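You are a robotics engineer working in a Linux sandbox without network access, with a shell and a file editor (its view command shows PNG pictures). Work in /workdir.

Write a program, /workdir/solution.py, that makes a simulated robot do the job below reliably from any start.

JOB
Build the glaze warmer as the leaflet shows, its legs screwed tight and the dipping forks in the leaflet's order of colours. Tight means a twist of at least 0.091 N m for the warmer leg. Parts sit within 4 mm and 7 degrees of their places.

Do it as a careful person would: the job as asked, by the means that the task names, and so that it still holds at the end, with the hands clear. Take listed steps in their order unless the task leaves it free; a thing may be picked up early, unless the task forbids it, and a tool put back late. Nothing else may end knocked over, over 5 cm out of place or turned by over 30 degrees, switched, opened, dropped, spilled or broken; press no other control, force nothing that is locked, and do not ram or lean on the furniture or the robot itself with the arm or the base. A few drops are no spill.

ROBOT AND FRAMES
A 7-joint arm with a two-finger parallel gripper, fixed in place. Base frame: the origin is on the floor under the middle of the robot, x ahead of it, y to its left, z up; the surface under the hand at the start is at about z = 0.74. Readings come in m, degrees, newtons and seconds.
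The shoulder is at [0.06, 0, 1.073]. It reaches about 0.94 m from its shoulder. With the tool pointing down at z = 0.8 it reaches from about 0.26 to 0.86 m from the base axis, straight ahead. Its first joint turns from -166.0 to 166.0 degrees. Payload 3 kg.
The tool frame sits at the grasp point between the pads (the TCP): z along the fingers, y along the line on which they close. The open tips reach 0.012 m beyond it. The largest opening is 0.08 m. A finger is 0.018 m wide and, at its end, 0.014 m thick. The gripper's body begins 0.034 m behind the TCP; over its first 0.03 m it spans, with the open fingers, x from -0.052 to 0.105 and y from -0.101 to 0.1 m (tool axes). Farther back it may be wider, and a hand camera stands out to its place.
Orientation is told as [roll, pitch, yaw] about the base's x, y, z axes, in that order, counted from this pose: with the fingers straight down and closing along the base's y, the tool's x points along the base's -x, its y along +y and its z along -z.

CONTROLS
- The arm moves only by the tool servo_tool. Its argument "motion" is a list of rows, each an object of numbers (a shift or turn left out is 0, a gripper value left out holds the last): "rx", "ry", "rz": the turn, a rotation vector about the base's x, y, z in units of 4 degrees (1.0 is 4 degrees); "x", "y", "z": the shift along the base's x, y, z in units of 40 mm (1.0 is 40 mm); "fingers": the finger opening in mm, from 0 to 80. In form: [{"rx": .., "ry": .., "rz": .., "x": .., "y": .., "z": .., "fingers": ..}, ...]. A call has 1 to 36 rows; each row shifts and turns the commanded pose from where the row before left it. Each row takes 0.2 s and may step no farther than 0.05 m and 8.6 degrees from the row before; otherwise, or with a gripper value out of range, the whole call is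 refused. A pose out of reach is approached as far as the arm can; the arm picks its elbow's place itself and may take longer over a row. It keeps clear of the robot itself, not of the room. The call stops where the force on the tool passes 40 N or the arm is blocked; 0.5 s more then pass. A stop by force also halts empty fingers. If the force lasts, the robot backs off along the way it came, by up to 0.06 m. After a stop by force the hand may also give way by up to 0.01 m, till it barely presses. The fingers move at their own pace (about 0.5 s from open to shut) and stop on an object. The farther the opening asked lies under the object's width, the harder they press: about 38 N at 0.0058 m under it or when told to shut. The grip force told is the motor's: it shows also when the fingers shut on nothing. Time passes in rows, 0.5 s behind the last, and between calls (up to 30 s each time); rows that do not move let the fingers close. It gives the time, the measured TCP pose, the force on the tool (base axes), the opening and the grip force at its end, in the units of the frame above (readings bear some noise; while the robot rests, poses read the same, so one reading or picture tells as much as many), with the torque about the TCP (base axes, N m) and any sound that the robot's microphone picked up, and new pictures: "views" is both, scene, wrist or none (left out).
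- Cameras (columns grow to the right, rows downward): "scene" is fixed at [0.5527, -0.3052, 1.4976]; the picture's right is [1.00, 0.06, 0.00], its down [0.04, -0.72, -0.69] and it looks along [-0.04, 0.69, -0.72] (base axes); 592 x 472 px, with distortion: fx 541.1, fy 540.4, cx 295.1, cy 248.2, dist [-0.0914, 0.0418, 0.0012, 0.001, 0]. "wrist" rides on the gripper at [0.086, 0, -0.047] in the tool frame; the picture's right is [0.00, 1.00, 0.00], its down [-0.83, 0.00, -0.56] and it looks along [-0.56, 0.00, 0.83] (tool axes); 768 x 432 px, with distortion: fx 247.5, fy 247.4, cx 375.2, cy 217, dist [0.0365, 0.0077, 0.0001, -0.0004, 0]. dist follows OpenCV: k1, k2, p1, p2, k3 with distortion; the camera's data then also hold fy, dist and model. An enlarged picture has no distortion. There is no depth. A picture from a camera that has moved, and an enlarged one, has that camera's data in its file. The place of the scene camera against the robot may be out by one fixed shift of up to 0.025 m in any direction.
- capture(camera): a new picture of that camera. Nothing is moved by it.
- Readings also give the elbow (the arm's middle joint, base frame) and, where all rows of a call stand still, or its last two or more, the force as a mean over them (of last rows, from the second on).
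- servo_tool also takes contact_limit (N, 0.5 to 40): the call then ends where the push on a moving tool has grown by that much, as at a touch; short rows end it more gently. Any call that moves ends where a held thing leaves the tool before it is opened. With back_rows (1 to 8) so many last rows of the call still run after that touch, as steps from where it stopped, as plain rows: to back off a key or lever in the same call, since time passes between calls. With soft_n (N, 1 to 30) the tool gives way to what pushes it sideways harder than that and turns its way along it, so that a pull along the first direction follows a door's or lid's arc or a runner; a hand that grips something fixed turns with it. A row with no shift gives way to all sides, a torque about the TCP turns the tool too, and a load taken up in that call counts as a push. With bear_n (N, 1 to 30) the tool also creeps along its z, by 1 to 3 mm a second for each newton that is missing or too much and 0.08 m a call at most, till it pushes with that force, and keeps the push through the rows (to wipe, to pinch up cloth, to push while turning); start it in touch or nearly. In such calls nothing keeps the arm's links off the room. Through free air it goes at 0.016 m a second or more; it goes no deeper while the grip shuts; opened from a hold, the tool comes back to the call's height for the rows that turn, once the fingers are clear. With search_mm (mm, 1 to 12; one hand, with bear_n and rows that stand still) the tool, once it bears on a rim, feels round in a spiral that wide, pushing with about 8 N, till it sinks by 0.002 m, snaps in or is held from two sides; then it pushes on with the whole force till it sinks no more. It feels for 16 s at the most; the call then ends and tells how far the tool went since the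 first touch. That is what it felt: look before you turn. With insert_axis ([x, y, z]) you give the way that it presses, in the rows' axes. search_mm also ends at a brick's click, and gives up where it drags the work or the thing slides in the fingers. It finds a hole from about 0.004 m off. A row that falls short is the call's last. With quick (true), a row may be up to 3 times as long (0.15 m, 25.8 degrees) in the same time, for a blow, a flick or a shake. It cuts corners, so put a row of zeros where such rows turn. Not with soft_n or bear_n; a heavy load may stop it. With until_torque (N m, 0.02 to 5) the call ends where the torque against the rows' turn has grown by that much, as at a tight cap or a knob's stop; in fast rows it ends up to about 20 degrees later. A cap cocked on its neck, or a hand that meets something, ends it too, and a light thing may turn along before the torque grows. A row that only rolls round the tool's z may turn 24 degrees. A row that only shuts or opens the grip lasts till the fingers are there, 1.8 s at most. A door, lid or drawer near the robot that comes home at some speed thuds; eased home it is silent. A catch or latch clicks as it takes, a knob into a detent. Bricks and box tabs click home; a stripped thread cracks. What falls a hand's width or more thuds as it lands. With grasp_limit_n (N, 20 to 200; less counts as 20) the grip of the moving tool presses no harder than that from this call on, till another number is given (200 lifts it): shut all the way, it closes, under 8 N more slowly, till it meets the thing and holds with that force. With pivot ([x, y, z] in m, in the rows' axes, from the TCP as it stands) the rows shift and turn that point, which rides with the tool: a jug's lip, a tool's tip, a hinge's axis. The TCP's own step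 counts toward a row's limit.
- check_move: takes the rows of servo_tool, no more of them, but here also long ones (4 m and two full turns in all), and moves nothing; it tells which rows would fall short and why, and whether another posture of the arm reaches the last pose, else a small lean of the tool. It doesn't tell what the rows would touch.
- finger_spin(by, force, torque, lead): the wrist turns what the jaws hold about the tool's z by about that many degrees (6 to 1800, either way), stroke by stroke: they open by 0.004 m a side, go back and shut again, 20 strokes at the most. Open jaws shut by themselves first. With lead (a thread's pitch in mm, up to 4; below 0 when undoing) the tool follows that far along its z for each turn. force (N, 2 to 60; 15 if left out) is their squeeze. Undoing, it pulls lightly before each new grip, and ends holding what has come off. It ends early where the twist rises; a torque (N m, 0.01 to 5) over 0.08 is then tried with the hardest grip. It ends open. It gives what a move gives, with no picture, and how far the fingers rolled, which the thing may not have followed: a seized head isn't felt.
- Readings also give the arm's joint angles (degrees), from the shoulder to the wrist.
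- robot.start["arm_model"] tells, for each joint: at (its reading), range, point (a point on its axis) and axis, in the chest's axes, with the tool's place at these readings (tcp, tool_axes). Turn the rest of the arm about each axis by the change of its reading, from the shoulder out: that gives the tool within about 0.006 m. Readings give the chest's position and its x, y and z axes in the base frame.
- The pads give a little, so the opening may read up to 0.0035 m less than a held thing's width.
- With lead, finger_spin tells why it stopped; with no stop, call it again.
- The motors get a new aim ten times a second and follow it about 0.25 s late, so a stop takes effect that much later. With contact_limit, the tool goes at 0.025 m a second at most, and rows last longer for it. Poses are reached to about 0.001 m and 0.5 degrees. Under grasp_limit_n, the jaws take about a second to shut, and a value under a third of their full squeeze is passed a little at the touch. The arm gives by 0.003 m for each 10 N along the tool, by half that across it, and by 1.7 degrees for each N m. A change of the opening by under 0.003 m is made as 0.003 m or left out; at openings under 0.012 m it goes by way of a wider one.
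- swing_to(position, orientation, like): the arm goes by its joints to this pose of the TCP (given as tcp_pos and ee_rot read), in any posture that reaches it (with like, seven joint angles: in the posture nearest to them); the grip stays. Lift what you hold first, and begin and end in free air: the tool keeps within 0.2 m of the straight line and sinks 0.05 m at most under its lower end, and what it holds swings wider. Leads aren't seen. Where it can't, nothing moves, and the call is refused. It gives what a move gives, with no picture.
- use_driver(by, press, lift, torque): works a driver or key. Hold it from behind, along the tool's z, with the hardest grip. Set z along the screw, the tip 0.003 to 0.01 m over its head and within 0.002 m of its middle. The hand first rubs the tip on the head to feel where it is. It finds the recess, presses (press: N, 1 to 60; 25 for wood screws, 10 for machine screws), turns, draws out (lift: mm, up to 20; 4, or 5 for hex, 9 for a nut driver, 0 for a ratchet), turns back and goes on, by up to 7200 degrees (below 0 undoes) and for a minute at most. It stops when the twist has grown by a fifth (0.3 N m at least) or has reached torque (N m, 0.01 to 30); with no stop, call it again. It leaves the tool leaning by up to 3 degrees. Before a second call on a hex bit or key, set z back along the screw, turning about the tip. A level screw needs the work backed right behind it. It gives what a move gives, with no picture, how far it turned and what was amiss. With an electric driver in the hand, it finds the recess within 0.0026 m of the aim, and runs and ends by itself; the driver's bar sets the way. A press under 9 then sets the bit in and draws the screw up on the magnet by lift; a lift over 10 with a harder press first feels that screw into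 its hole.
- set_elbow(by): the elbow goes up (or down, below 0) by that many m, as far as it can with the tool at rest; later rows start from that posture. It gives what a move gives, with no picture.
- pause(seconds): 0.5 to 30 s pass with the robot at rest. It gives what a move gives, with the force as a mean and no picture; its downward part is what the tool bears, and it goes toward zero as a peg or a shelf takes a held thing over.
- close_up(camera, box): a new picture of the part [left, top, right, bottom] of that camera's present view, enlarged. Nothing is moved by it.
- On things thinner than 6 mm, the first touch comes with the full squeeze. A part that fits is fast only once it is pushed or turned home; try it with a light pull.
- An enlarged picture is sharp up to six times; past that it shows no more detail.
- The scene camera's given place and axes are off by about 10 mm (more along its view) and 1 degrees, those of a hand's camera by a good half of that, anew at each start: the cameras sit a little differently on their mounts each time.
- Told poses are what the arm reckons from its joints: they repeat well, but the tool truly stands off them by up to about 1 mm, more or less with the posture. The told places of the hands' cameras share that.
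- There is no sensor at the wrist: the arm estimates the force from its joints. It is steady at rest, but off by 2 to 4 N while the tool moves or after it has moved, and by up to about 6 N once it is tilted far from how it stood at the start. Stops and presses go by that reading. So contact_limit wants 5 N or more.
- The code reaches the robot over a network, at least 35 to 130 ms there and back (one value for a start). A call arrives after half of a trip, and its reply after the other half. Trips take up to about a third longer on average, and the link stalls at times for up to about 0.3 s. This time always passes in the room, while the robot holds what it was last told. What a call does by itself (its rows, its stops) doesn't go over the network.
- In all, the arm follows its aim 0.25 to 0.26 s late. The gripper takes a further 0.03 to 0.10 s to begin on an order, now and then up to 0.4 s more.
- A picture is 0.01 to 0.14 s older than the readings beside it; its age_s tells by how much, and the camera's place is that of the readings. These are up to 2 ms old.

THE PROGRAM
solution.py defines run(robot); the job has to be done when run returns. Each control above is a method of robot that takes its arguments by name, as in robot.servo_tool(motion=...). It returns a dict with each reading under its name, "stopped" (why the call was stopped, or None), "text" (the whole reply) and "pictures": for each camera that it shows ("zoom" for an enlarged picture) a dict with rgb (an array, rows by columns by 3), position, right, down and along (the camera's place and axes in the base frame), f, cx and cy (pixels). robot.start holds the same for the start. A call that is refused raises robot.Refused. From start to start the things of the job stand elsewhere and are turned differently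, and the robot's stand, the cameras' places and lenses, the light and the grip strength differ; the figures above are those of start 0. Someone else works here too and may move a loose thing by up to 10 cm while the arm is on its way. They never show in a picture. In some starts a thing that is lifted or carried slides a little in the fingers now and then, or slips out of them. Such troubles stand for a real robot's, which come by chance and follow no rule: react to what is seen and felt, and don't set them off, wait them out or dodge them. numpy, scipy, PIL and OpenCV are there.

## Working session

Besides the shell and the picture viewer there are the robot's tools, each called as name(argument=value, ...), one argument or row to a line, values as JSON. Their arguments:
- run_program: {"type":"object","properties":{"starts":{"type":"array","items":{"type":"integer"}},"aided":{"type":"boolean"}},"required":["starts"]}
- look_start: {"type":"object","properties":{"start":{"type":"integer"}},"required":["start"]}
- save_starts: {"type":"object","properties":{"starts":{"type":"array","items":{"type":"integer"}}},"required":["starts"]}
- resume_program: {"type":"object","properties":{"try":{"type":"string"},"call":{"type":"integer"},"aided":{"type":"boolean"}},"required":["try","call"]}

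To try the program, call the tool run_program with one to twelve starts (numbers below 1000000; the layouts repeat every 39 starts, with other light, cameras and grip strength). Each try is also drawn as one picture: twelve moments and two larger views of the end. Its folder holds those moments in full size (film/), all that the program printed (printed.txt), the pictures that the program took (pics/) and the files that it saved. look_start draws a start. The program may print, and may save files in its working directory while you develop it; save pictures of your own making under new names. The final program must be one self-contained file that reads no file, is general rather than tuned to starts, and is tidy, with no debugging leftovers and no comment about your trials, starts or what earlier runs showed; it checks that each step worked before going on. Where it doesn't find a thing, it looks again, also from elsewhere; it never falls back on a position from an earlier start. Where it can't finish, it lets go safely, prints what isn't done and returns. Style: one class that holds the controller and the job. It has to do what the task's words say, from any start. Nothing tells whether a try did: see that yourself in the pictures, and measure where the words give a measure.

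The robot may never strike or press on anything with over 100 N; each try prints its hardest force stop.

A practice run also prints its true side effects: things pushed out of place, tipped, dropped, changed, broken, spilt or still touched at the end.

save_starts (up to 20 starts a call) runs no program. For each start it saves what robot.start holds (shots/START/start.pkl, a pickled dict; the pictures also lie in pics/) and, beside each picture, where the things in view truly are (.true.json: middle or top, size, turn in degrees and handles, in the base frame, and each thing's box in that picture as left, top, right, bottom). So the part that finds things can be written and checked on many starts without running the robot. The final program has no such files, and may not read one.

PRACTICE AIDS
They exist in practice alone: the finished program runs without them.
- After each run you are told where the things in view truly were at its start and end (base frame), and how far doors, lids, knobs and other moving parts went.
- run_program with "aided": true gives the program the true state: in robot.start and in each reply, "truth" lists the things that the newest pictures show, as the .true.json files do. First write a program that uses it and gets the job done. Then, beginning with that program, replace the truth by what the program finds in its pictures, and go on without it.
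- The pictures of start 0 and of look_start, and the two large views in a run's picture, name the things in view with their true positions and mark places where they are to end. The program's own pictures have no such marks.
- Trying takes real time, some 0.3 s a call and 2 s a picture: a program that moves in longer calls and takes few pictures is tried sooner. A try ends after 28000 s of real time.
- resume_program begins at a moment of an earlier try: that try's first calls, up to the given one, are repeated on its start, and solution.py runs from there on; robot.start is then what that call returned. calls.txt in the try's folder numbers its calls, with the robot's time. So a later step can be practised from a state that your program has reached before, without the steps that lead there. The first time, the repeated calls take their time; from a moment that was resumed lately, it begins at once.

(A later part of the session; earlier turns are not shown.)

```bash
cd /workdir; ls dev; wc -l dev/p*.py; sed -n 1,400p runs/036_start136/log.txt | cut -c1-220 | sed -n 110,150p
```

```text
bak2
bak3
bak4
bak5
bak6
bak7
bak8
corr0.npy
d1.py
d2.py
d3.py
e1.py
e2.py
e3.py
e4.py
e5.py
e6.py
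ed.py
f1.py
f2.py
f3.py
f4.py
f5.py
f6.py
f7.py
final.py
g1.py
lay.py
lg.sh
lib0.py
m1.py
m2.py
m3.py
m4.py
m5.py
m6.py
m7.py
m_scene_0.png
m_scene_12.png
m_scene_24.png
m_scene_36.png
m_wrist_0.png
m_wrist_15.png
m_wrist_30.png
mk.sh
mont.py
off1.py
p1_head.py
p2_see.py
p3_move.py
p4_dev.py
r1.py
s1.py
sheet.py
sim.py
slides.py
snap.py
sol_keep.py
spins.py
t.png
t1.py
t1.sh
t2.png
t2.py
t3.py
t4.py
t5.py
t6.py
t7.py
t8.py
t9.py
truth.py
tum.py
vis0.py
x1.py
x2.py
x3.py
x4.py
x5.py
x6.py
x7.py
z1.py
  621 dev/p1_head.py
  413 dev/p2_see.py
  613 dev/p3_move.py
  105 dev/p4_dev.py
 1752 total
   #68 t218 servo_tool 2 {'bear_n': 8, 'search_mm': 3, 'insert_axis': [0, 0, -1]} -> [459.4 363.3 813.5] [0.0, 0.0, 122.5] F[-0.4, 1.3, 1.4] T[0.19, -0.06, 0.19] w15.6 STOP stopped in row 2: it sank and bears again, or i
      TEXT mean force: [-1.01, 1.33, 8.7] | the tool went since the first touch: [-0.0012, -0.0001, -0.0029] | stopped in row 2: it sank and bears again, or is held from two sides; the commanded pose is now the measured 
   #69 t226 finger_spin 0 {'by': 150, 'force': 15, 'torque': 0.1365, 'lead': 1.0} -> [460.1 361.4 813.1] [0.0, -0.1, -27.7] F[-1.1, 1.0, 2.8] T[0.05, -0.12, 0.11] w25.6
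      TEXT mean force: [-0.75, 0.89, 2.13] | fingers rolled: 150.0 | strokes: 2
   #70 t233 servo_tool 31 {} -> [459.8 361.3 812.9] [0.0, 0.1, 122.5] F[0.0, 0.5, 0.9] T[-0.16, 0.01, 0.23] w25.6
   #71 t241 finger_spin 0 {'by': 150, 'force': 15, 'torque': 0.1365, 'lead': 1.0} -> [459.3 362.4 812.8] [-0.1, 0.0, -27.6] F[0.8, 0.7, 2.1] T[-0.01, -0.09, 0.14] w25.6
      TEXT mean force: [0.88, 0.59, 1.86] | fingers rolled: 150.0 | strokes: 2
   #72 t247 servo_tool 30 {} -> [460.  361.7 813.3] [0.2, 0.0, 122.4] F[-0.1, 0.0, 1.0] T[0.27, -0.02, 0.08] w25.6
   #73 t255 finger_spin 0 {'by': 150, 'force': 15, 'torque': 0.1365, 'lead': 1.0} -> [459.5 362.1 812.9] [0.0, -0.2, -27.6] F[0.6, 1.0, -0.1] T[-0.06, -0.05, 0.26] w25.6
      TEXT mean force: [0.79, 0.87, -0.28] | fingers rolled: 150.0 | strokes: 2
   #74 t262 servo_tool 30 {} -> [458.7 362.8 812.5] [-0.1, 0.6, 122.3] F[-1.3, 0.5, 2.0] T[0.0, -0.14, 0.14] w25.6
   #75 t270 finger_spin 0 {'by': 150, 'force': 15, 'torque': 0.1365, 'lead': 1.0} -> [460.6 361.5 812.5] [-0.2, -0.1, -27.6] F[-0.9, 0.5, 0.6] T[-0.04, -0.14, 0.13] w25.6
      TEXT mean force: [-0.97, 0.24, 0.64] | fingers rolled: 150.0 | strokes: 2
   #76 t276 servo_tool 30 {} -> [460.3 360.6 811.6] [0.2, -0.1, 122.2] F[0.4, -0.7, 1.2] T[0.08, 0.0, 0.23] w25.6
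   #77 t284 finger_spin 0 {'by': 150, 'force': 15, 'torque': 0.1365, 'lead': 1.0} -> [458.3 362.3 812.4] [0.0, -0.1, -27.9] F[-1.9, 1.2, 1.7] T[-0.24, -0.25, 0.07] w25.6
      TEXT mean force: [-1.69, 1.23, 1.52] | fingers rolled: 150.0 | strokes: 2
   #78 t291 servo_tool 31 {} -> [458.1 362.2 812.3] [0.0, 0.5, 122.5] F[-0.3, 0.7, 1.3] T[0.02, -0.22, 0.15] w25.6
   #79 t299 finger_spin 0 {'by': 150, 'force': 15, 'torque': 0.1365, 'lead': 1.0} -> [460.3 361.3 812.1] [-0.2, -0.1, -27.7] F[-1.2, 0.1, 0.3] T[-0.05, -0.01, -0.02] w25.6
      TEXT mean force: [-1.19, 0.1, 0.4] | fingers rolled: 150.0 | strokes: 2
   #80 t306 servo_tool 31 {} -> [460.4 360.8 812.2] [0.1, -0.1, 122.4] F[-0.1, 0.3, 1.4] T[0.04, -0.04, 0.2] w25.6
   #81 t314 finger_spin 0 {'by': 150, 'force': 15, 'torque': 0.1365, 'lead': 1.0} -> [458.9 362.2 812.2] [0.1, 0.0, -27.8] F[-0.7, -1.6, 0.8] T[-0.03, -0.23, 0.13] w25.2
      TEXT mean force: [-0.5, -0.81, -0.1] | fingers rolled: 150.0 | strokes: 2
   #82 t320 servo_tool 31 {} -> [458.8 362.2 812.2] [-0.2, 0.1, 122.6] F[0.0, -0.5, 2.0] T[0.17, 0.04, 0.06] w25.2
   #83 t332 finger_spin 0 {'by': 150, 'force': 15, 'torque': 0.1365, 'lead': 1.0} -> [458.8 362.4 812.3] [0.0, 0.1, 91.4] F[-0.6, -0.3, 1.7] T[0.13, 0.05, -0.04] w25.2 STOP the twist at the wrist rose to the torque asked
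      TEXT mean force: [-0.76, 0.0, 1.79] | fingers rolled: 22.0 | strokes: 2 | stopped: the twist at the wrist rose to the torque asked for
   #84 t333 servo_tool 1 {} -> [458.8 362.4 812.4] [0.0, 0.1, 91.4] F[-0.6, -0.2, 1.8] T[0.09, 0.04, -0.05] w22.4
   #85 t334 servo_tool 3 {} -> [458.  362.3 880. ] [0.0, 0.0, 91.4] F[-0.1, 1.9, 0.6] T[-0.07, -0.1, 0.07] w22.4
   #86 close_up {'camera': 'wrist', 'box': [245, 157, 491, 295]}
  CONFIRM leg share 1.00 off [-1.11 -0.65  0.02] lean 0.1 dyaw -0.0 misfit 1.4
FIT leg real 274s
  plan leg 1 pick [100.  -0.   0.] put [74.88 -0.    0.  ] at z 52 odd 0.0 w 16
  take leg at [252.4 554.  759.6] yaw 0.0 lean 0.0
   #87 t337 servo_tool 11 {} -> [253.2 554.2 875.6] [-0.1, 0.0, 99.9] F[-1.5, -1.0, 1.8] T[0.09, -0.25, 0.03] w26.4
   #88 close_up {'camera': 'wrist', 'box': [236, 157, 509, 311]}
  settle leg share 0.97 shift [-0.21  0.14 -0.47]
   #89 t338 servo_tool 1 {} -> [251.5 554.1 858.8] [-0.1, -0.1, 99.9] F[1.1, -1.0, 1.2] T[0.23, 0.09, 0.25] w26.4
   #90 t341 servo_tool 12 {'contact_limit': 8} -> [252.9 554.5 810.5] [0.4, 0.0, 99.9] F[-0.6, 1.9, 2.7] T[-0.1, -0.26, 0.05] w26.4
   #91 t342 servo_tool 1 {} -> [252.9 554.5 810.7] [0.4, 0.0, 99.9] F[-0.7, 1.5, 2.7] T[-0.06, -0.27, 0.03] w15.6
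   #92 t344 servo_tool 4 {} -> [253.4 554.3 822.7] [0.4, 0.0, 99.9] F[-1.1, 0.0, -1.3] T[0.06, -0.13, 0.13] w15.6
   #93 t345 servo_tool 1 {} -> [253.  553.6 838.4] [0.4, 0.0, 99.9] F[-2.4, 0.6, 1.0] T[0.14, -0.26, 0.0] w15.6
   #94 close_up {'camera': 'wrist', 'box': [153, 195, 574, 432]}
```

```bash
cd /workdir; cat dev/p3_move.py | sed -n 1,480p
```

```text
    # ---- Moving ----

    def note(self, reply):
        """Takes the readings of a reply, and tells why the call was stopped, if it was."""
        self.tool = frame(reply["tcp_pos"], tool_axes(*reply["ee_rot"][::-1]))
        self.opening = reply["gripper_width"]
        if self.held:
            self.held.pose = self.tool @ self.grip
        return reply.get("stopped")

    def follow(self, poses, opening=None, **options):
        """Takes the tool through the poses, one to a row, and tells why it stopped early, if it did."""
        rows = [row_between(a, b) for a, b in zip([self.tool] + poses, poses)]
        if opening is not None:
            rows[0]["fingers"] = opening / MM
        for first in range(0, len(rows), 36):
            stopped = self.note(self.robot.servo_tool(motion=rows[first:first + 36], **options))
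            if self.held and (self.opening < MM or "left the tool" in (stopped or "")):
                thing, self.held = self.held, None
                self.lose(thing, "slipped out of the fingers")
            if stopped:
                return stopped
        return None

    def move(self, *goals, opening=None):
        """Goes through free air, straight from goal to goal."""
        poses = [self.tool]
        for goal in goals:
            if goal is goals[-1] or np.abs(goal - poses[-1]).max() > 0.002:
                poses += path(poses[-1], goal)
        stopped = self.follow([drawn_in(pose) for pose in poses[1:]], opening)
        if stopped or np.linalg.norm((self.tool - drawn_in(goals[-1]))[:3, 3]) > 0.01:
            raise RuntimeError(f"the arm did not arrive: {stopped or 'it fell short'}")

    def feel_to(self, goal, force, stride):
        """Goes to the goal in short strides, and tells whether a touch ended that."""
        return bool(self.follow(path(self.tool, goal, stride, eased=False), contact_limit=force))

    def set_fingers(self, opening):
        for _ in range(3):
            if not self.note(self.robot.servo_tool(motion=[{"fingers": opening / MM}])):
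                break

    def obstacles(self, but=None):
        return np.vstack([np.zeros((0, 3))] + [carry(thing.pose, thing.kind.cloud) for thing in self.things
                                               if thing is not but and thing is not self.held])

    def clearance(self, tool, opening, points, load=False):
        """How far the hand stays from the points that it reaches down to (0.03 m at most).

        With load, the held thing counts too, and so does the height over lower points and the board.
        """
        parts = [(tool, np.vstack([HAND, finger_boxes(opening)]))]
        if slant_of(tool) > 20:
            parts.append((frame(wrist_of(tool), turn(bearing(tool[:3, 3]))), WRIST))
        if load and self.held:
            parts.append((tool @ self.grip, self.held.kind.bounds))
        lowest = min(carry(pose, corners(boxes))[:, 2].min() for pose, boxes in parts)
        points = points[points[:, 2] > lowest - (0.03 if load else 0.5 * MM)]
        room = min(gap_to(boxes, local(pose, points)) for pose, boxes in parts)
        return min(room, lowest - self.board) if load or lowest < self.board + 0.002 else room

    def route(self, goal, opening=None):
        """The corners of a level way to over the goal that clears all in its path; a load is kept low."""
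        points, opening = self.obstacles(), max(self.opening, opening or 0)
        ways, straight = [[self.tool, goal]], path(self.tool, goal, 0.012, eased=False)
        far = max(map(stretch, straight)) > max(ARM_LENGTH - 0.01, stretch(self.tool), stretch(goal)) + MM
        if far or (max(map(slant_of, straight)) > 32 and not all(map(supple, straight[:-1]))):
            ways = [[self.tool, at_ease(self.tool), at_ease(goal), goal]]
        elif self.held:
            side = np.cross(UP, unit(goal[:3, 3] - self.tool[:3, 3]))
            bends = [shifted(straight[int(share * len(straight))], aside * side)
                     for aside in (0.035, -0.035, 0.07, -0.07, 0.11, -0.11) for share in (0.3, 0.55, 0.8)]
            ways += [[self.tool, bend, goal] for bend in bends
                     if self.on_board(bend[:3, 3]) and stretch(bend) < ARM_LENGTH - 0.02]
        best, least = None, np.inf
        for way in ways:
            level = max(self.tool[2, 3], goal[2, 3])
            detour = 0.15 * sum(apart(a[:3, 3], b[:3, 3]) for a, b in zip(way, way[1:])) + 0.004 * len(way)
            for pose in way[:1] + [pose for a, b in zip(way, way[1:]) for pose in path(a, b, 0.012, eased=False)]:
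                while level + detour < least and self.clearance(at_level(pose, level), opening, points, True) < 0.015:
                    level += 0.005
            if level + detour < least:
                best, least = [at_level(pose, level) for pose in way], level + detour
        return best

    def travel(self, goal, opening=None):
        route = self.route(goal, opening)
        if opening is not None and route[0][2, 3] > self.tool[2, 3] + MM:
            self.move(route[0])
        self.move(*route, goal, opening=opening)

    def look_at(self, point, distance, yaw=None, pitch=10):
        """Sets the hand camera on the point, as nearly from the given side as the arm can."""
        yaw, points = bearing(point) if yaw is None else yaw, self.obstacles()
        for farther, lean, aside in product((0, 0.05, 0.1), range(0, 50, 10), (0, 20, -20)):
            axes = tool_axes(yaw + aside, pitch - lean)
            tool = frame(point - axes @ (CAMERA_PLACE + (distance + farther) * CAMERA_VIEW), axes)
            within_reach = reachable(tool) and stretch(tool) < ARM_LENGTH - 0.01
            if within_reach and self.clearance(tool, 0.08, points, True) > 0.02:
                return self.travel(tool, None if self.held else 0.08)
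        raise RuntimeError("a place to look at is out of reach")

    # ---- Taking stock ----

    @property
    def middle(self):
        return carry(self.base.pose, MM * np.array([55.0, 0, 0]))

    @property
    def outward(self):
        """The heading across the base, away from the robot."""
        return bearing(self.middle) + wrap(2 * (yaw_of(self.base.pose) + 90 - bearing(self.middle))) / 2

    def on_board(self, place):
        return cv2.pointPolygonTest(self.floor, place[:2].tolist(), True) > 0.025

    def first_views(self):
        yield self.wide
        yield self.view(self.robot.start["pictures"]["scene"], on_hand=False)
        ahead = bearing(self.tool[:3, 3])
        for aside in (0, 30, -30, 60, -60, 90, -90):
            self.look_at(SHOULDER * [1, 1, 0] + 0.6 * heading(ahead + aside) + WORKTOP * UP, 0.42)
            yield self.capture()

    def find_base(self):
        """Finds the base, and with its help the camera's place on the hand."""
        for view in self.first_views():
            pose = self.spot_base(view, (-0.9, -1), (1, 1), 0.004)
            if pose is None:
                continue
            self.base.pose = pose
            self.look_at(self.middle, 0.33, self.outward, 15)
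            pose = self.spot_base(self.capture(), self.middle - 0.3, self.middle + 0.3, 0.002)
            if pose is None:
                continue
            self.base.pose, self.things, views = pose, [self.base], []
            for distance, aside, pitch in ((0.33, 0, 15), (0.28, 0, 30), (0.3, -80, 10), (0.3, 100, 10), (0.22, 0, -5)):
                self.look_at(self.middle, distance, self.outward + aside, pitch)
                views.append(self.close_up(carry(self.base.pose, self.base.kind.points), 0.02))
            if self.calibrate(views):
                return
            self.things, self.mount = [], np.eye(4)
        raise RuntimeError("the base was not found")

    def read_leaflet(self):
        """Reads the forks' order off the leaflet's plan."""
        for aside, back in ((0, 0), (0.1, 0.04), (-0.1, 0.04), (0.25, 0), (-0.25, 0)):
            place = self.middle + aside * heading(self.outward - 90) - back * heading(self.outward) + 0.24 * UP
            self.travel(frame(place, tool_axes(self.outward, -25)), 0.08)
            view = self.capture()
            red = self.coloured(view.rgb, "red").astype(np.uint8)
            grey = cv2.blur(self.coloured(view.rgb, "grey").astype(np.float32), (51, 51))
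            spots = [centre for centre, _ in blobs(cv2.morphologyEx(red, cv2.MORPH_OPEN, np.ones((7, 7))), 80)]
            for centre in sorted(spots, key=lambda centre: -grey[int(centre[1]), int(centre[0])])[:4]:
                plan = self.read_plan(self.enlarge(centre - [80, 40], centre + [80, 40]))
                if plan:
                    self.fork_order = plan[0]
                    self.things.append(self.thing("leaflet", plan[1]))
                    return
        raise RuntimeError("the leaflet could not be read")

    def look_round(self, turned):
        """Sets of views, all turned by that angle: of the place where a part was lost, then of the whole board."""
        if self.lost_at is not None:
            views = []
            for aside, radius in ((0, 0.13), (70, 0.15), (-60, 0.25)):
                self.look_at(self.lost_at + 0.04 * UP, 0.2 + radius, bearing(self.lost_at) + aside + turned)
                around = np.vstack([radius * circle(12), 0.07 * circle(8) + 0.13 * UP])
                views.append(self.close_up(self.lost_at + around))
                if len(views) > 1:
                    yield views
        for places, aside in (((-0.28, 0, 0.28), 0), ((0.42, 0.14, -0.14, -0.42), 20), ((-0.35, -0.1, 0.1, 0.35), -30)):
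            views = []
            for along in places:
                place = self.middle + along * heading(self.outward - 90) + 0.11 * heading(self.outward)
                self.look_at(place, 0.37, self.outward + aside + turned, 0)
                views.append(self.enlarge((115, 5), (635, 297)))
            yield views

    def missing(self):
        return {name: count - len(self.named(name)) for name, count in PARTS.items() if len(self.named(name)) < count}

    def survey(self):
        """Finds the parts that aren't accounted for."""
        rounds = chain(self.look_round(0), self.look_round(15))
        while self.missing():
            views = next(rounds, None)
            if views is None:
                raise LookupError("these parts were not found: " + ", ".join(self.missing()))
            for name, count in self.missing().items():
                again = self.detect_rod if KINDS[name].slim else self.detect_stray
                poses = self.detect(views, name, count) if self.floor is None else again(views, name)
                self.things += [self.thing(name, pose) for pose in poses]

    def note_racks(self):
        """Adds the racks that the parts stand in, and the stretch of board that all of them span."""
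        for rack, names in (("leg rack", ["leg"]), ("fork rack", [colour + " fork" for colour in FORK_COLOURS])):
            row = np.array([thing.pose[:3, 3] for name in names for thing in self.named(name)])
            x, y, _ = np.linalg.svd(row - row.mean(0))[2][0]
            pose = frame(row.mean(0), turn(np.degrees(np.arctan2(y, x))))
            self.things.append(self.thing(rack, at_level(pose, self.board)))
        self.things.append(self.thing("plate rest", at_level(self.named("plate")[0].pose, self.board)))
        self.floor = cv2.convexHull(np.float32([point[:2] for thing in self.things if thing.name != "leaflet"
                                                for point in ([thing.pose[:3, 3]] if len(thing.kind.tubes)
                                                              else carry(thing.pose, corners(thing.kind.boxes)))]))

    def lose(self, thing, how):
        """Strikes a part off the stock, so that it is looked for again, and breaks off the work."""
        self.lost_at = at_level(thing.pose, self.board)[:3, 3]
        self.things = [other for other in self.things if other is not thing]
        raise RuntimeError(f"the {thing.name} {how}")

    def track_base(self):
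        """Finds the base again, with all that it bears, within 0.12 m of where it was."""
        mark, span = next((plate for plate in self.named("plate") if plate.seat), self.base), steps(-0.12, 0.12, 0.006)
        for aside in (0, 40, -40):
            self.look_at(self.middle, 0.38, self.outward + aside, 20)
            view, pose = self.close_up(self.middle + 0.2 * circle(12)), mark.pose
            for _ in range(2):
                pose, share = self.settle([view], mark, self.settle([view], mark, pose, 0.008)[0], 0.003)
                if share > 0.7:
                    change = at_level(pose, mark.pose[2, 3]) @ np.linalg.inv(mark.pose)
                    return self.shift(self.base, change @ self.base.pose)
                turned = [mark.pose @ frame([0, 0, 0], turn(angle)) for angle in range(-30, 31, 3)]
                pose = self.best_of([view], mark, mark.pose, [
                    self.best_of([view], mark, pose, [shifted(pose, [x, y, 0]) for x in span for y in span], 0.003)
                    for pose in turned], 0.003)
        raise RuntimeError("the base was not found again")

    # ---- Choosing a grasp ----

    def effort(self, tool, way, opening, points):
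        """How awkward it is for the arm to come down that way to the pose; infinite where it can't."""
        room = 0.03 if reachable(tool) and supple(tool) else 0.0
        for higher in (0, 0.012, 0.025, 0.05) if slant_of(tool) > 8 else (0,):
            if room >= 0.002:
                room = min(room, self.clearance(shifted(tool, higher * way), opening, points))
        if room < 0.002:
            return np.inf
        aside = abs(angles_of(tool)[0] - bearing(tool[:3, 3]))
        return 30 * max(0.0, 1 - room / 0.014) ** 2 + 300 * max(0.0, stretch(tool) - 0.69) + aside / 45 + strain(tool)

    def taking(self, pose, held, points):
        return held.odd + self.effort(pose @ held.reach, way_out(pose @ held.shut), jaws(held, 5), points)

    def setting(self, kind, pose, held, points):
        return self.effort(pose @ held.shut, UP, jaws(held, kind.spare), points)

    def plan(self, thing, seats):
        """The hold and the one of the seats that suit both taking the thing and setting it, with the effort."""
        points, lying, best, least = self.obstacles(but=thing), fallen(thing.kind, thing.pose), None, np.inf
        for holds in seating_holds(thing.kind, lying):
            efforts = [self.taking(thing.pose, held, points) if held.odd < least else np.inf for held in holds]
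            for index in np.argsort(efforts)[:1 if thing.kind.round and not lying else None]:
                for seat in seats if efforts[index] < least else ():
                    total = efforts[index] + self.setting(thing.kind, seat, holds[index], points)
                    if total < least:
                        best, least = (holds[index], seat), total
        return best, least

    def plan_detour(self, thing, seats, most):
        """A hold, and an empty place from which the thing is easier to seat; each step takes less effort than most."""
        def easiest(rated, count, more=lambda held: 0):
            bound = min(min(effort + more(held) for effort, held in rated) + 12, most)
            rated = [(effort, held) for effort, held in rated if effort + more(held) < bound]
            return rated[::len(rated) // count + 1]

        kind, points = thing.kind, self.obstacles(but=thing)
        first = easiest([(self.taking(thing.pose, held, points), held) for held in moving_holds(kind, thing.pose)], 12,
                        lambda held: strain(resting(kind, UP, 0) @ tipping(kind, held) @ held.shut))
        then = []
        for holds in seating_holds(kind, kind.slim):
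            distinct = holds[:1] if kind.round and not kind.slim else holds
            efforts = [min(self.setting(kind, seat, held, points) for seat in seats) for held in distinct]
            then += zip(cycle(efforts), holds)
        then = easiest(then, 12, lambda held: held.odd + strain(resting(kind, UP, 0) @ held.reach))
        grid = floor_grid(self.floor[:, 0].min(0), self.floor[:, 0].max(0), 0.018).reshape(-1, 3) + self.board * UP
        ground = np.minimum(points, [np.inf, np.inf, self.board + (0.007 if kind.slim else 0.85 * kind.top)])
        best, least = None, np.inf
        for place in filter(self.on_board, grid[np.argsort(apart(grid, thing.pose[:3, 3]))] if first and then else ()):
            way = 30 * apart(place, thing.pose[:3, 3])
            for pose in (resting(kind, place, yaw) for yaw in range(0, 360, 30)):
                room = gap_to(kind.bounds, local(pose, ground))
                cost = way + 400 * (0.03 - room)
                if room < 0.01 or cost + min(e for e, _ in first) + min(e for e, _ in then) > least:
                    continue
                second = min(effort + self.taking(pose, held, points) for effort, held in then)
                for effort, held in first if second < most else ():
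                    if cost + second + effort < least:
                        effort += self.setting(kind, pose @ tipping(kind, held), held, points)
                        if effort < most and cost + second + effort < least:
                            best, least = (held, pose @ tipping(kind, held)), cost + second + effort
        return best

    # ---- Taking and setting ----

    def locate(self, thing):
        """Measures where a thing under the hand lies, and tells how far that is from where it was noted."""
        kind = thing.kind
        sweep = np.hypot(*kind.cloud[:, :2].T).max() * circle(12) + kind.top * UP
        view = self.close_up(carry(thing.pose, np.vstack([kind.cloud, sweep])))
        settle = self.settle_rod if fallen(kind, thing.pose) else self.settle
        pose, share = settle([view], thing, thing.pose, 0.008)
        if share < 0.6:
            self.lose(thing, "is not where it was")
        off, thing.pose, thing.home = misfit(kind, pose, thing.pose), pose, pose
        return off

    def take(self, thing, held, seat):
        """Grips the thing and lifts it to carry it to the seat; False if it lies otherwise than was planned for."""
        def poised(height):
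            tool = thing.pose @ held.reach
            return shifted(tool, (top_of(thing) + height - tool[2, 3]) * way_out(thing.pose @ held.shut))

        kind, planned = thing.kind, thing.pose
        for _ in range(4):
            self.travel(poised(0.04), jaws(held, 5))
            off = self.locate(thing)
            if misfit(kind, thing.pose, planned) > 0.012:
                return False
            if off < 0.005:
                break
        tool = thing.pose @ held.reach
        self.move(poised(0.022))
        if not self.feel_to(tool, 8, 0.004) and held.raised:
            self.feel_to(shifted(tool, -held.raised * thing.pose[:3, 0]), 6, 0.001)
        if self.tool[2, 3] > tool[2, 3] + 0.003:
            self.things = [other for other in self.things if other.seat or other.kind.slim or other.name not in PARTS]
            self.lose(thing, "could not be reached for something in the way")
        self.set_fingers(0)
        if not max(MM, held.width - 0.004) < self.opening < held.width + 0.004:
            self.lose(thing, "was missed by the fingers")
        self.held, self.hold, self.grip = thing, held, np.linalg.inv(held.shut)
        self.grip[[0, 2], 3] += local(self.tool, tool[:3, 3])[[0, 2]]
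        self.follow(path(self.tool, shifted(self.tool, 0.012 * UP), 0.004))
        self.move(self.route(self.over(seat))[0])
        self.see_grip(self.close_up(self.reach_of_held()))
        if local(thing.pose, self.tool[:3, 3])[2] - held.shut[2, 3] > kind.slack * MM:
            raise RuntimeError(f"the {thing.name} slid too far in the fingers")
        return True

    def over(self, seat):
        """The tool's pose that holds the held thing a little over the mouth of this seat."""
        return shifted(seat @ np.linalg.inv(self.grip), (self.held.kind.entry * MM + 0.016) * UP)

    def reach_of_held(self):
        """Points that span the held thing, also if it has slid."""
        points = carry(self.held.pose, self.held.kind.points)
        return np.vstack([points, points - self.held.kind.slack * MM * UP])

    def see_grip(self, view):
        """Measures how the held thing sits in the fingers, be it slid or tipped."""
        def best(pose, *ranges):
            held = np.linalg.inv(pads) @ pose
            return self.best_of([view], thing, pose, [
                shifted(pads @ frame([x * MM, y * MM, 0], turn(0, tip)) @ held, -sunk * MM * UP)
                for x, y, sunk, tip in product(*ranges)], 0.5 * MM)

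        thing, kind, pads = self.held, self.held.kind, self.tool @ frame(PAD_MIDDLE * UP)
        grooved = kind.slim and not self.hold.raised
        across = [0] if grooved else steps(-2, 2, 1)
        slid = best(thing.pose, across, steps(-3, 3, 0.75), steps(-4, kind.top / MM - kind.tips, 0.8), [0])
        tipped = best(slid, across, [0], steps(-6, 6, 0.8), steps(-15, 15, 1.5))
        fits = []
        for pose, play, doubt in ((thing.pose, 0.3, 0), (slid, 0.3, 0.02), (tipped, 2, 0.12 if grooved else 0.04)):
            spread = (0.7 if grooved else 1.5, 1.0, 1.5, play, play if grooved else 3, 0 if kind.round else 2)
            pose, share = self.refine([view], thing, pose, spread, pads)
            fits.append((share - doubt, pose))
        share, thing.pose = max(fits, key=lambda fit: fit[0])
        self.grip = np.linalg.inv(self.tool) @ thing.pose
        return share

    def see_support(self, view, support, place):
        """Measures where the thing stands that takes a part at this place, if the view shows enough of it."""
        if self.visible(view, support, support.pose).sum() < 30:
            return support.pose
        pivot, pose = frame(carry(support.pose, place[:3, 3])), support.pose
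        spread = (1.5, 1.5, 0.7, 0.2, 0.2, 0 if support.kind.round else 0.5)
        for _ in range(2):
            pose, share = self.refine([view], support, pose, spread, pivot, windows=(2.5, 1.5, 1.0, 0.7, 0.5))
            if share > 0.7:
                self.shift(support, levelled(pose, support.pose[2, 3]))
                return pose
            pose = self.settle([view], support, support.pose, 0.005)[0]
        raise RuntimeError(f"the {support.name} is not where it was")

    def shift(self, thing, pose):
        """Notes a thing's new pose, and that of all that sits on it."""
        change, thing.pose = pose @ np.linalg.inv(thing.pose), pose
        for other in self.things:
            if other.seat and other.seat[0] is thing:
                self.shift(other, change @ other.pose)

    def line_up(self, support, place):
        """Brings the held thing over its seat, and gives the tool's pose that seats it."""
        thing, seat = self.held, support.pose @ place
        self.travel(self.over(seat))
        for _ in range(4):
            mouth = seat[:3, 3] + thing.kind.entry * MM * UP + 0.03 * circle(8)
            view = self.close_up(np.vstack([self.reach_of_held(), mouth]))
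            self.see_grip(view)
            seat = self.see_support(view, support, place) @ place
            goal = self.over(frame(seat[:3, 3], (support.pose @ place)[:3, :3]))
            if thing.kind.slim and slant_of(goal) < 1.5:
                plumb = frame(goal[:3, 3], tool_axes(angles_of(goal)[0]))
                goal = shifted(plumb, ((goal - plumb) @ self.grip)[:3, 3])
            askew = np.linalg.norm(angles_of(goal) - angles_of(self.tool))
            if askew < 0.8 and apart(goal[:3, 3], self.tool[:3, 3]) < 0.002:
                break
            self.move(goal)
        return shifted(self.tool, seat[:3, 3] - thing.pose[:3, 3])

    def let_go(self, thing):
        self.held = None
        self.set_fingers(jaws(self.hold, thing.kind.spare))
        self.move(at_level(self.tool, top_of(thing) + 0.04))

    def set_down(self, pose):
        thing = self.held
        if lean_of(pose) > 3:
            self.feel_to(shifted(self.line_up(self.ground, pose), -0.002 * UP), 6, 0.003)
        else:
            self.insert(self.ground, pose)
        thing.pose = pose
        self.let_go(thing)

    def free_hand(self):
        """Puts back what is held, else lowers it till it rests, and draws the hand back."""
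        try:
            if self.held:
                self.set_down(self.held.home)
        except (RuntimeError, self.robot.Refused):
            if self.held:
                self.feel_to(shifted(self.tool, (self.board - self.held.pose[2, 3]) * UP), 6, 0.004)
        self.held = None
        self.set_fingers(min(0.08, self.opening + 0.008))
        self.move(at_level(self.tool, max(self.tool[2, 3], self.board + 0.2)))

    def insert(self, support, place):
        """Lowers the held thing into its seat, feeling round for it where the thing bears on a rim."""
        thing, entry = self.held, self.held.kind.entry * MM
        for _ in range(4):
            goal = self.line_up(support, place)
            level = (goal @ self.grip)[2, 3]
            if not self.feel_to(shifted(goal, (entry + 0.003) * UP), 7, 0.004):
                self.feel_to(shifted(goal, -0.002 * UP), 7, 0.0015)
            if thing.pose[2, 3] > level + min(0.002, entry / 2):
                self.follow([self.tool] * 2, bear_n=8, search_mm=3, insert_axis=[0, 0, -1])
            if self.hold.raised:
                self.see_grip(self.close_up(carry(thing.pose, thing.kind.points)))
            if thing.pose[2, 3] < level + min(0.003, entry / 2):
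                return
        raise RuntimeError(f"the {thing.name} did not go into its seat")

    def free_sweep(self, leg, seat):
        """The tool's pose from which to turn a leg at this seat, and the angle of a stroke."""
        place = carry(seat, grasps(leg.kind)[0].shut[:3, 3])
        yaws, points = bearing(place) + np.arange(-70, 171, 10), self.obstacles(but=leg)
        free = [self.clearance(frame(place, tool_axes(yaw)), 0.026, points) > 0.004 for yaw in yaws]
        sweeps = [(yaws[last], 10 * (last - first)) for last in range(len(yaws))
                  for first in range(max(0, last - 15), last) if all(free[first:last + 1])]
        if not sweeps:
            raise RuntimeError("there is no room to turn the leg")
        start, stroke = max(sweeps, key=lambda sweep: (sweep[1], -abs(sweep[0] - angles_of(self.tool)[0])))
        return frame(place, tool_axes(start)), stroke

    def screw_tight(self, leg):
        """Turns a leg that stands in its hole, stroke by stroke, till it is tight."""
        start, stroke = self.free_sweep(leg, leg.pose)
        if np.linalg.norm(start[:3, 3] - self.tool[:3, 3]) > 0.006 or slant_of(self.tool) > 1.5:
            self.set_fingers(0.026)
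            self.travel(shifted(start, 0.055 * UP))
            self.locate(leg)
            start, stroke = self.free_sweep(leg, leg.pose)
            self.move(shifted(start, 0.045 * UP))
            if self.feel_to(start, 8, 0.004):
                raise RuntimeError("the fingers met something on their way to the leg")
        for turned in range(0, 360 * (THREAD_TURNS + 2), stroke):
```

```bash
cd /workdir; cat dev/p3_move.py | sed -n 480,620p; grep -n '#11[5-9] \|#12[0-9] \|#13[0-9] ' runs/036_start136/log.txt | head -3
```

```text
        for turned in range(0, 360 * (THREAD_TURNS + 2), stroke):
            torque = TIGHT * (1.5 if turned < 360 * (THREAD_TURNS + 1) else 1.15)
            stopped = self.note(self.robot.finger_spin(by=stroke, force=15, torque=torque, lead=THREAD_PITCH))
            if stopped:
                leg.tight = "torque" in stopped
                break
            self.move(frame(self.tool[:3, 3], start[:3, :3]))
        self.let_go(leg)
        if not leg.tight:
            leg.seat = None
            raise RuntimeError("the leg did not come tight")
        leg.pose = leg.seat[0].pose @ leg.seat[1]

    # ---- The job ----

    def put_in(self, thing, support, place):
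        """Sets a loose part at that place of the support, or first where it is to be had; False if neither can be."""
        loosed = support.pose @ shifted(place, thing.kind.drop * MM * UP)
        seats = all_turns(loosed) if thing.kind.round else [loosed]
        plan, effort = self.plan(thing, seats)
        movable = fallen(thing.kind, thing.pose) or not thing.kind.slim
        detour = effort > 35 and movable and self.plan_detour(thing, seats, effort - 12)
        if detour and self.take(thing, *detour):
            self.set_down(detour[1])
            thing.pose = thing.pose if thing.kind.slim else levelled(thing.pose, self.board)
        if detour or not plan:
            return bool(detour)
        held, seat = plan
        if thing.name == "leg" and not fallen(thing.kind, thing.pose):
            start, _ = self.free_sweep(thing, loosed)
            seat = frame(loosed[:3, 3], (start @ np.linalg.inv(held.shut))[:3, :3])
        if self.take(thing, held, seat):
            self.insert(support, np.linalg.inv(support.pose) @ seat)
            self.held, thing.pose, thing.seat = None, support.pose @ place, (support, place)
            if thing.name == "leg":
                thing.pose = shifted(thing.pose, thing.kind.drop * MM * UP)
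            else:
                self.let_go(thing)
        return True

    def advance(self, name, support, place):
        """Does the next thing toward seating a part of that name, and tells whether it is seen to sit there."""
        self.survey()
        for thing in self.named(name):
            if thing.seat and thing.seat[1] is place:
                if name == "leg" and not thing.tight:
                    self.screw_tight(thing)
                self.confirm(thing)
                return True
        loose = sorted((thing for thing in self.named(name) if not thing.seat),
                       key=lambda thing: (not fallen(thing.kind, thing.pose), apart(thing.pose[:3, 3], self.middle)))
        if not any(self.put_in(thing, support, place) for thing in loose):
            raise RuntimeError(f"the {name} can't be reached")
        return False

    def fit(self, name, support, place):
        """Works till a part of that name is seen to sit at that place of the support."""
        troubles, upset = 0, False
        for _ in range(20):
            try:
                if upset:
                    self.free_hand()
                    self.track_base()
                    upset = False
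                if self.advance(name, support, place):
                    return
            except (RuntimeError, self.robot.Refused) as trouble:
                troubles, upset = troubles + 1, True
                if troubles > 6:
                    raise
                print(f"Trying again, as {trouble}.")
        raise RuntimeError(f"the {name} is not in its place")

    def confirm(self, thing):
        """Checks that the part sits in its seat, from more sides if the first view leaves a doubt."""
        kind, seen = thing.kind, None
        for aside in (None, 0, 70, -70):
            if aside is not None:
                self.look_at(thing.pose[:3, 3], 0.16 + kind.top, self.outward + aside)
            view = self.close_up(carry(thing.pose, kind.cloud))
            for pose in (thing.pose, None):
                pose = self.settle([view], thing, thing.pose, 0.01)[0] if pose is None else pose
                pose, share = self.refine([view], thing, pose, (2, 2, 1, 2, 2, 0 if kind.round else 3),
                                          windows=(3, 2, 1.2, 0.7, 0.5))
                if share > 0.65:
                    if misfit(kind, pose, thing.pose) < 0.004:
                        return
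                    seen = pose
        if thing.tight:
            raise RuntimeError("the leg does not stand true")
        if seen is None:
            self.lose(thing, "is not seen in its seat")
        thing.pose, thing.seat = seen, None
        raise RuntimeError(f"the {thing.name} sits askew")

    def leaflet_steps(self):
        """The leaflet's steps: each part, what takes it, and its place on that."""
        rack = local(self.base.pose, self.named("leg rack")[0].pose[:3, 3])[:2] / MM
        order = [("leg", "base", x, y, -6) for x, y in sorted(LEG_HOLES, key=lambda hole: -apart(hole, rack))]
        order += [("holder", "base", 0, 0, -RECESS), ("tealight", "holder", 0, 0, HOLDER_FLOOR),
                  ("screen", "holder", 0, 0, RECESS), ("plate", "base", 0, 0, PLATE_TOP)]
        order += [("cup", "base", x, y, -RECESS) for x, y in CUP_HOLES]
        order += [("pot", "plate", 0, 0, -14), ("lid", "pot", 0, 0, 44)]
        order += [(colour + " fork", "plate", x, y, -55) for colour, (x, y) in zip(self.fork_order, FORK_HOLES)]
        return [(name, support, frame(MM * np.array(place, float))) for name, support, *place in order]

    def build(self):
        """Does the job, and leaves the hand empty and clear whether or not it is finished."""
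        left = ["all of the job"]
        try:
            self.find_base()
            self.read_leaflet()
            self.survey()
            self.note_racks()
            order = self.leaflet_steps()
            for index, (name, support, place) in enumerate(order):
                left = [step[0] for step in order[index:]]
                self.fit(name, self.named(support)[0], place)
            left = ["the last check"]
            self.look_at(self.middle + 0.08 * UP, 0.24, self.outward + 90)
            for name, support, place in order:
                if name not in ("leg", "holder", "tealight", "screen"):
                    self.fit(name, self.named(support)[0], place)
            print("The glaze warmer is built.")
        except Exception as trouble:
            print(f"Stopped, as {trouble}. Not done: {', '.join(left)}.")
        try:
            self.free_hand()
        except Exception as trouble:
            print(f"The hand could not be drawn back, as {trouble}.")


def run(robot):
    GlazeWarmer(robot).build()
185:   #115 t467 finger_spin 0 {'by': 150, 'force': 15, 'torque': 0.1365, 'lead': 1.0} -> [458.1 483.1 811.2] [0.0, 0.2, 127.4] F[-1.7, -0.5, 0.5] T[-0.04, -0.26, 0.1] w25.2 STOP the twist at the wrist rose to the torque asked for
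187:   #116 t468 servo_tool 1 {} -> [458.1 483.1 811.2] [0.0, 0.2, 127.4] F[-1.6, -0.5, 0.7] T[-0.02, -0.26, 0.09] w22.4
188:   #117 t469 servo_tool 3 {} -> [458.1 483.2 880. ] [0.0, 0.2, 127.4] F[-0.2, -1.2, 1.0] T[0.2, -0.04, -0.06] w22.4
```

```bash
cd /workdir; awk '/#118 /{p=1} /#140 /{p=0} p' runs/036_start136/log.txt | cut -c1-260
```

```text
   #118 close_up {'camera': 'wrist', 'box': [248, 156, 494, 294]}
  CONFIRM leg share 0.98 off [-0.45  0.49 -0.27] lean 0.1 dyaw 0.0 misfit 0.7
FIT leg real 345s
  plan leg 1 pick [70. -0.  0.] put [75.01 -0.    0.  ] at z 52 odd 0.0 w 16
  take leg at [220.6 586.  759.6] yaw 0.0 lean 0.0
   #119 t472 servo_tool 13 {} -> [220.6 585.5 876.9] [0.0, 0.0, 70.0] F[0.2, 0.6, 1.9] T[0.07, -0.33, 0.03] w26.4
   #120 close_up {'camera': 'wrist', 'box': [235, 157, 506, 309]}
  settle leg share 0.93 shift [ 0.19  0.15 -0.46]
   #121 t474 servo_tool 1 {} -> [221.3 586.9 857.5] [0.0, 0.1, 70.0] F[-1.3, -1.3, 1.1] T[0.16, -0.1, 0.19] w26.4
   #122 t477 servo_tool 12 {'contact_limit': 8} -> [220.9 585.5 811.3] [0.0, 0.0, 70.0] F[-0.5, 1.0, 1.1] T[-0.08, -0.26, -0.03] w26.4
   #123 t478 servo_tool 1 {} -> [220.9 585.5 810.9] [0.0, 0.0, 70.0] F[-0.7, 1.2, 1.7] T[-0.12, -0.31, 0.01] w15.6
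   #124 t479 servo_tool 4 {} -> [220.8 585.2 822.9] [0.0, 0.0, 70.0] F[-0.9, 1.3, -0.4] T[-0.04, -0.06, 0.24] w15.6
   #125 t480 servo_tool 1 {} -> [220.7 585.  833.7] [0.0, 0.0, 70.0] F[-1.3, 0.2, -0.7] T[0.03, -0.41, 0.12] w15.6
   #126 close_up {'camera': 'wrist', 'box': [155, 197, 573, 432]}
  grip share 0.91 [-1.3   0.52 51.9 ] axis [0.02 0.25]
  took True
   #127 t484 servo_tool 14 {} -> [399.  422.3 833. ] [0.3, 0.0, 131.2] F[0.7, -1.0, -0.6] T[0.18, 0.0, -0.07] w15.6
   #128 close_up {'camera': 'wrist', 'box': [124, 151, 624, 432]}
  grip share 0.89 [-1.61 -0.2  52.6 ] axis [-0.07  0.5 ]
  support base n 80 share 1.00 shift [ 0.13 -0.34  0.22] dyaw -0.02; held-seat [ 0.44  1.51 17.48] lean 0.21
  goal [398.56 420.79 815.52]
   #129 t485 servo_tool 3 {'contact_limit': 7} -> [398.2 421.  821.9] [0.2, 0.0, 131.2] F[-1.0, 0.2, 0.6] T[0.01, -0.04, 0.27] w15.6
   #130 t487 servo_tool 6 {'contact_limit': 7} -> [398.3 420.8 817. ] [0.2, 0.0, 131.2] F[-0.6, 1.3, 1.9] T[-0.05, 0.01, 0.3] w15.6 STOP stopped in row 5: the force on the tool changed by as much as was asked; the commanded pose now lies on the row's line, as 
   #131 t494 finger_spin 0 {'by': 150, 'force': 15, 'torque': 0.1365, 'lead': 1.0} -> [398.6 419.4 817. ] [-0.2, 0.4, -18.5] F[-0.3, -0.2, 0.1] T[0.08, -0.13, 0.06] w25.6
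      TEXT mean force: [-0.4, 0.04, 0.4] | fingers rolled: 150.0 | strokes: 2
   #132 t501 servo_tool 30 {} -> [398.1 418.9 816.6] [-0.1, 0.0, 131.4] F[0.0, 0.1, 0.3] T[0.0, -0.16, 0.32] w25.6
   #133 t504 finger_spin 0 {'by': 150, 'force': 15, 'torque': 0.1365, 'lead': 1.0} -> [398.1 419.  816.6] [-0.1, -0.1, 131.3] F[0.0, 0.0, 0.6] T[0.02, -0.14, 0.34] w0.4 STOP the jaws are shut, and hold nothing
      TEXT mean force: [0.14, 0.07, 0.49] | fingers rolled: 0.0 | strokes: 0 | stopped: the jaws are shut, and hold nothing
   #134 t505 servo_tool 1 {} -> [398.1 419.  816.6] [-0.1, -0.1, 131.3] F[0.4, 0.2, 0.5] T[-0.01, -0.1, 0.33] w22.4
   #135 t506 servo_tool 3 {} -> [397.7 418.2 880. ] [-0.1, 0.0, 131.4] F[1.2, 0.7, -0.9] T[0.17, 0.14, 0.03] w22.4
Trying again, as the leg did not come tight.
   #136 t507 servo_tool 1 {} -> [398.5 418.8 880.1] [-0.1, -0.1, 131.4] F[0.6, 1.0, 1.8] T[0.05, 0.1, 0.06] w30.4
   #137 t508 servo_tool 3 {} -> [398.2 419.1 949.1] [-0.1, -0.1, 131.3] F[0.1, 0.1, 2.2] T[0.06, 0.0, 0.13] w30.4
!!track_base from [458.3 421.9 765.7] yaw -45.0 lean 0.0
   #138 t510 servo_tool 4 {} -> [ 397.8  418.9 1060.6] [-0.1, -0.1, 131.4] F[0.2, -2.0, 0.3] T[0.38, -0.12, -0.04] w30.4
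   #139 t514 servo_tool 19 {} -> [ 478.3  363.4 1061.4] [0.0, 20.1, 44.9] F[0.4, -2.3, 2.3] T[0.15, -0.04, 0.01] w80.0 J[  8  17  38  99 -10  88   4]
```

```bash
cd /workdir; cat dev/z1.py; python dev/z1.py 2>&1 | tail -40; grep -n '"leg"' dev/p1_head.py; grep -n "class Kind" -A45 dev/p1_head.py
```

```text
import glob,re,numpy as np,collections
D=collections.defaultdict(list); S=[]
for f in sorted(glob.glob('/workdir/runs/03[015]_*/log.txt')+glob.glob('/workdir/runs/028_*/log.txt')):
    L=open(f).read().splitlines(); name=None
    bz=float(re.search(r'CAL True.*base \[(.*?)\]',open(f).read())[1].split()[2])
    D['basez'].append(bz-766)
    for i,l in enumerate(L):
        if l.startswith('FIT'): name=l.split(' real')[0].split()[-1]
        if l.startswith('  goal'):
            gz=float(l[l.index('[')+1:-1].split()[2]); z=None; j=i+1
            while 'contact_limit' in L[j]: z=float(re.search(r'-> \[(.*?)\]',L[j])[1].split()[2]); j+=1
            if z is None: continue
            D[name].append(z-gz)
            if 'search' in L[j]:
                z2=float(re.search(r'-> \[(.*?)\]',L[j+('!!' in L[j])])[1].split()[2]); S.append((f.split('/')[3],name,round(z-gz,1),round(z2-gz,1),round(bz-766,1)))
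for k,v in D.items(): print(k,len(v),np.percentile(v,[0,2,25,50,75,98,100]).round(1))
for s in S: print(s)
basez 48 [-2.  -1.9 -1.2 -0.8 -0.4  0.3  0.4]
leg 199 [-1.4 -0.8 -0.1  0.1  0.2  1.8  8.7]
holder 48 [-1.  -0.8 -0.4 -0.2  0.1  0.8  2.2]
tealight 49 [-2.7 -2.4 -0.8 -0.1  0.6  2.2  2.2]
screen 50 [-0.5 -0.5 -0.   0.1  0.2  0.5  1. ]
plate 48 [-0.5 -0.5  0.   0.2  0.4  9.4  9.9]
cup 116 [-0.8 -0.5 -0.1  0.1  0.3  1.3  8.6]
pot 54 [-0.3 -0.3  0.2  0.4  0.6  1.4  1.4]
lid 47 [-0.8 -0.6 -0.4 -0.3 -0.2  0.7  2.2]
fork 185 [-0.9 -0.3  0.3  0.5  0.8 53.1 54.1]
('028_start78', 'leg', 1.8, -1.2, -0.9)
('028_start78', 'fork', 54.1, -0.6, -0.9)
('028_start78', 'fork', 54.1, -0.8, -0.9)
('028_start79', 'cup', 8.0, 5.5, -0.4)
('028_start82', 'plate', 8.6, 0.8, -0.4)
('028_start84', 'holder', 2.2, -0.3, -0.6)
('030_start100', 'fork', 53.2, -1.8, -0.4)
('030_start100', 'fork', 50.0, -4.1, -0.4)
('030_start96', 'leg', 2.4, 0.5, -1.8)
('030_start96', 'tealight', 2.2, 1.8, -1.8)
('031_start112', 'plate', 7.6, -1.0, 0.0)
('031_start112', 'fork', 53.1, -1.9, 0.0)
('031_start112', 'fork', 52.1, -1.9, 0.0)
('031_start112', 'fork', 52.5, -2.6, 0.0)
('031_start112', 'fork', 53.6, -1.3, 0.0)
('031_start114', 'cup', 8.6, 1.9, -0.6)
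('035_start120', 'tealight', 2.2, -1.3, 0.1)
('035_start121', 'plate', 9.9, 0.7, -1.7)
('035_start121', 'lid', 2.2, 2.0, -1.7)
('035_start123', 'plate', 9.4, 0.4, -0.6)
('035_start130', 'leg', 8.7, 7.6, -1.1)
('035_start130', 'leg', 6.8, 5.2, -1.1)
('035_start130', 'leg', 7.4, 4.4, -1.1)
45:         "leg": 4, "pot": 1, "cup": 2, "screen": 1, "lid": 1, "holder": 1, "tealight": 1, "plate": 1}
146:    "leg": shape(tubes=[(0, 8, 6, 66), (0, 3, 0, 77)], rings=[(0, 0, 66, 8), (0, 0, 6, 8), (0, 0, 0, 2.4)],
```

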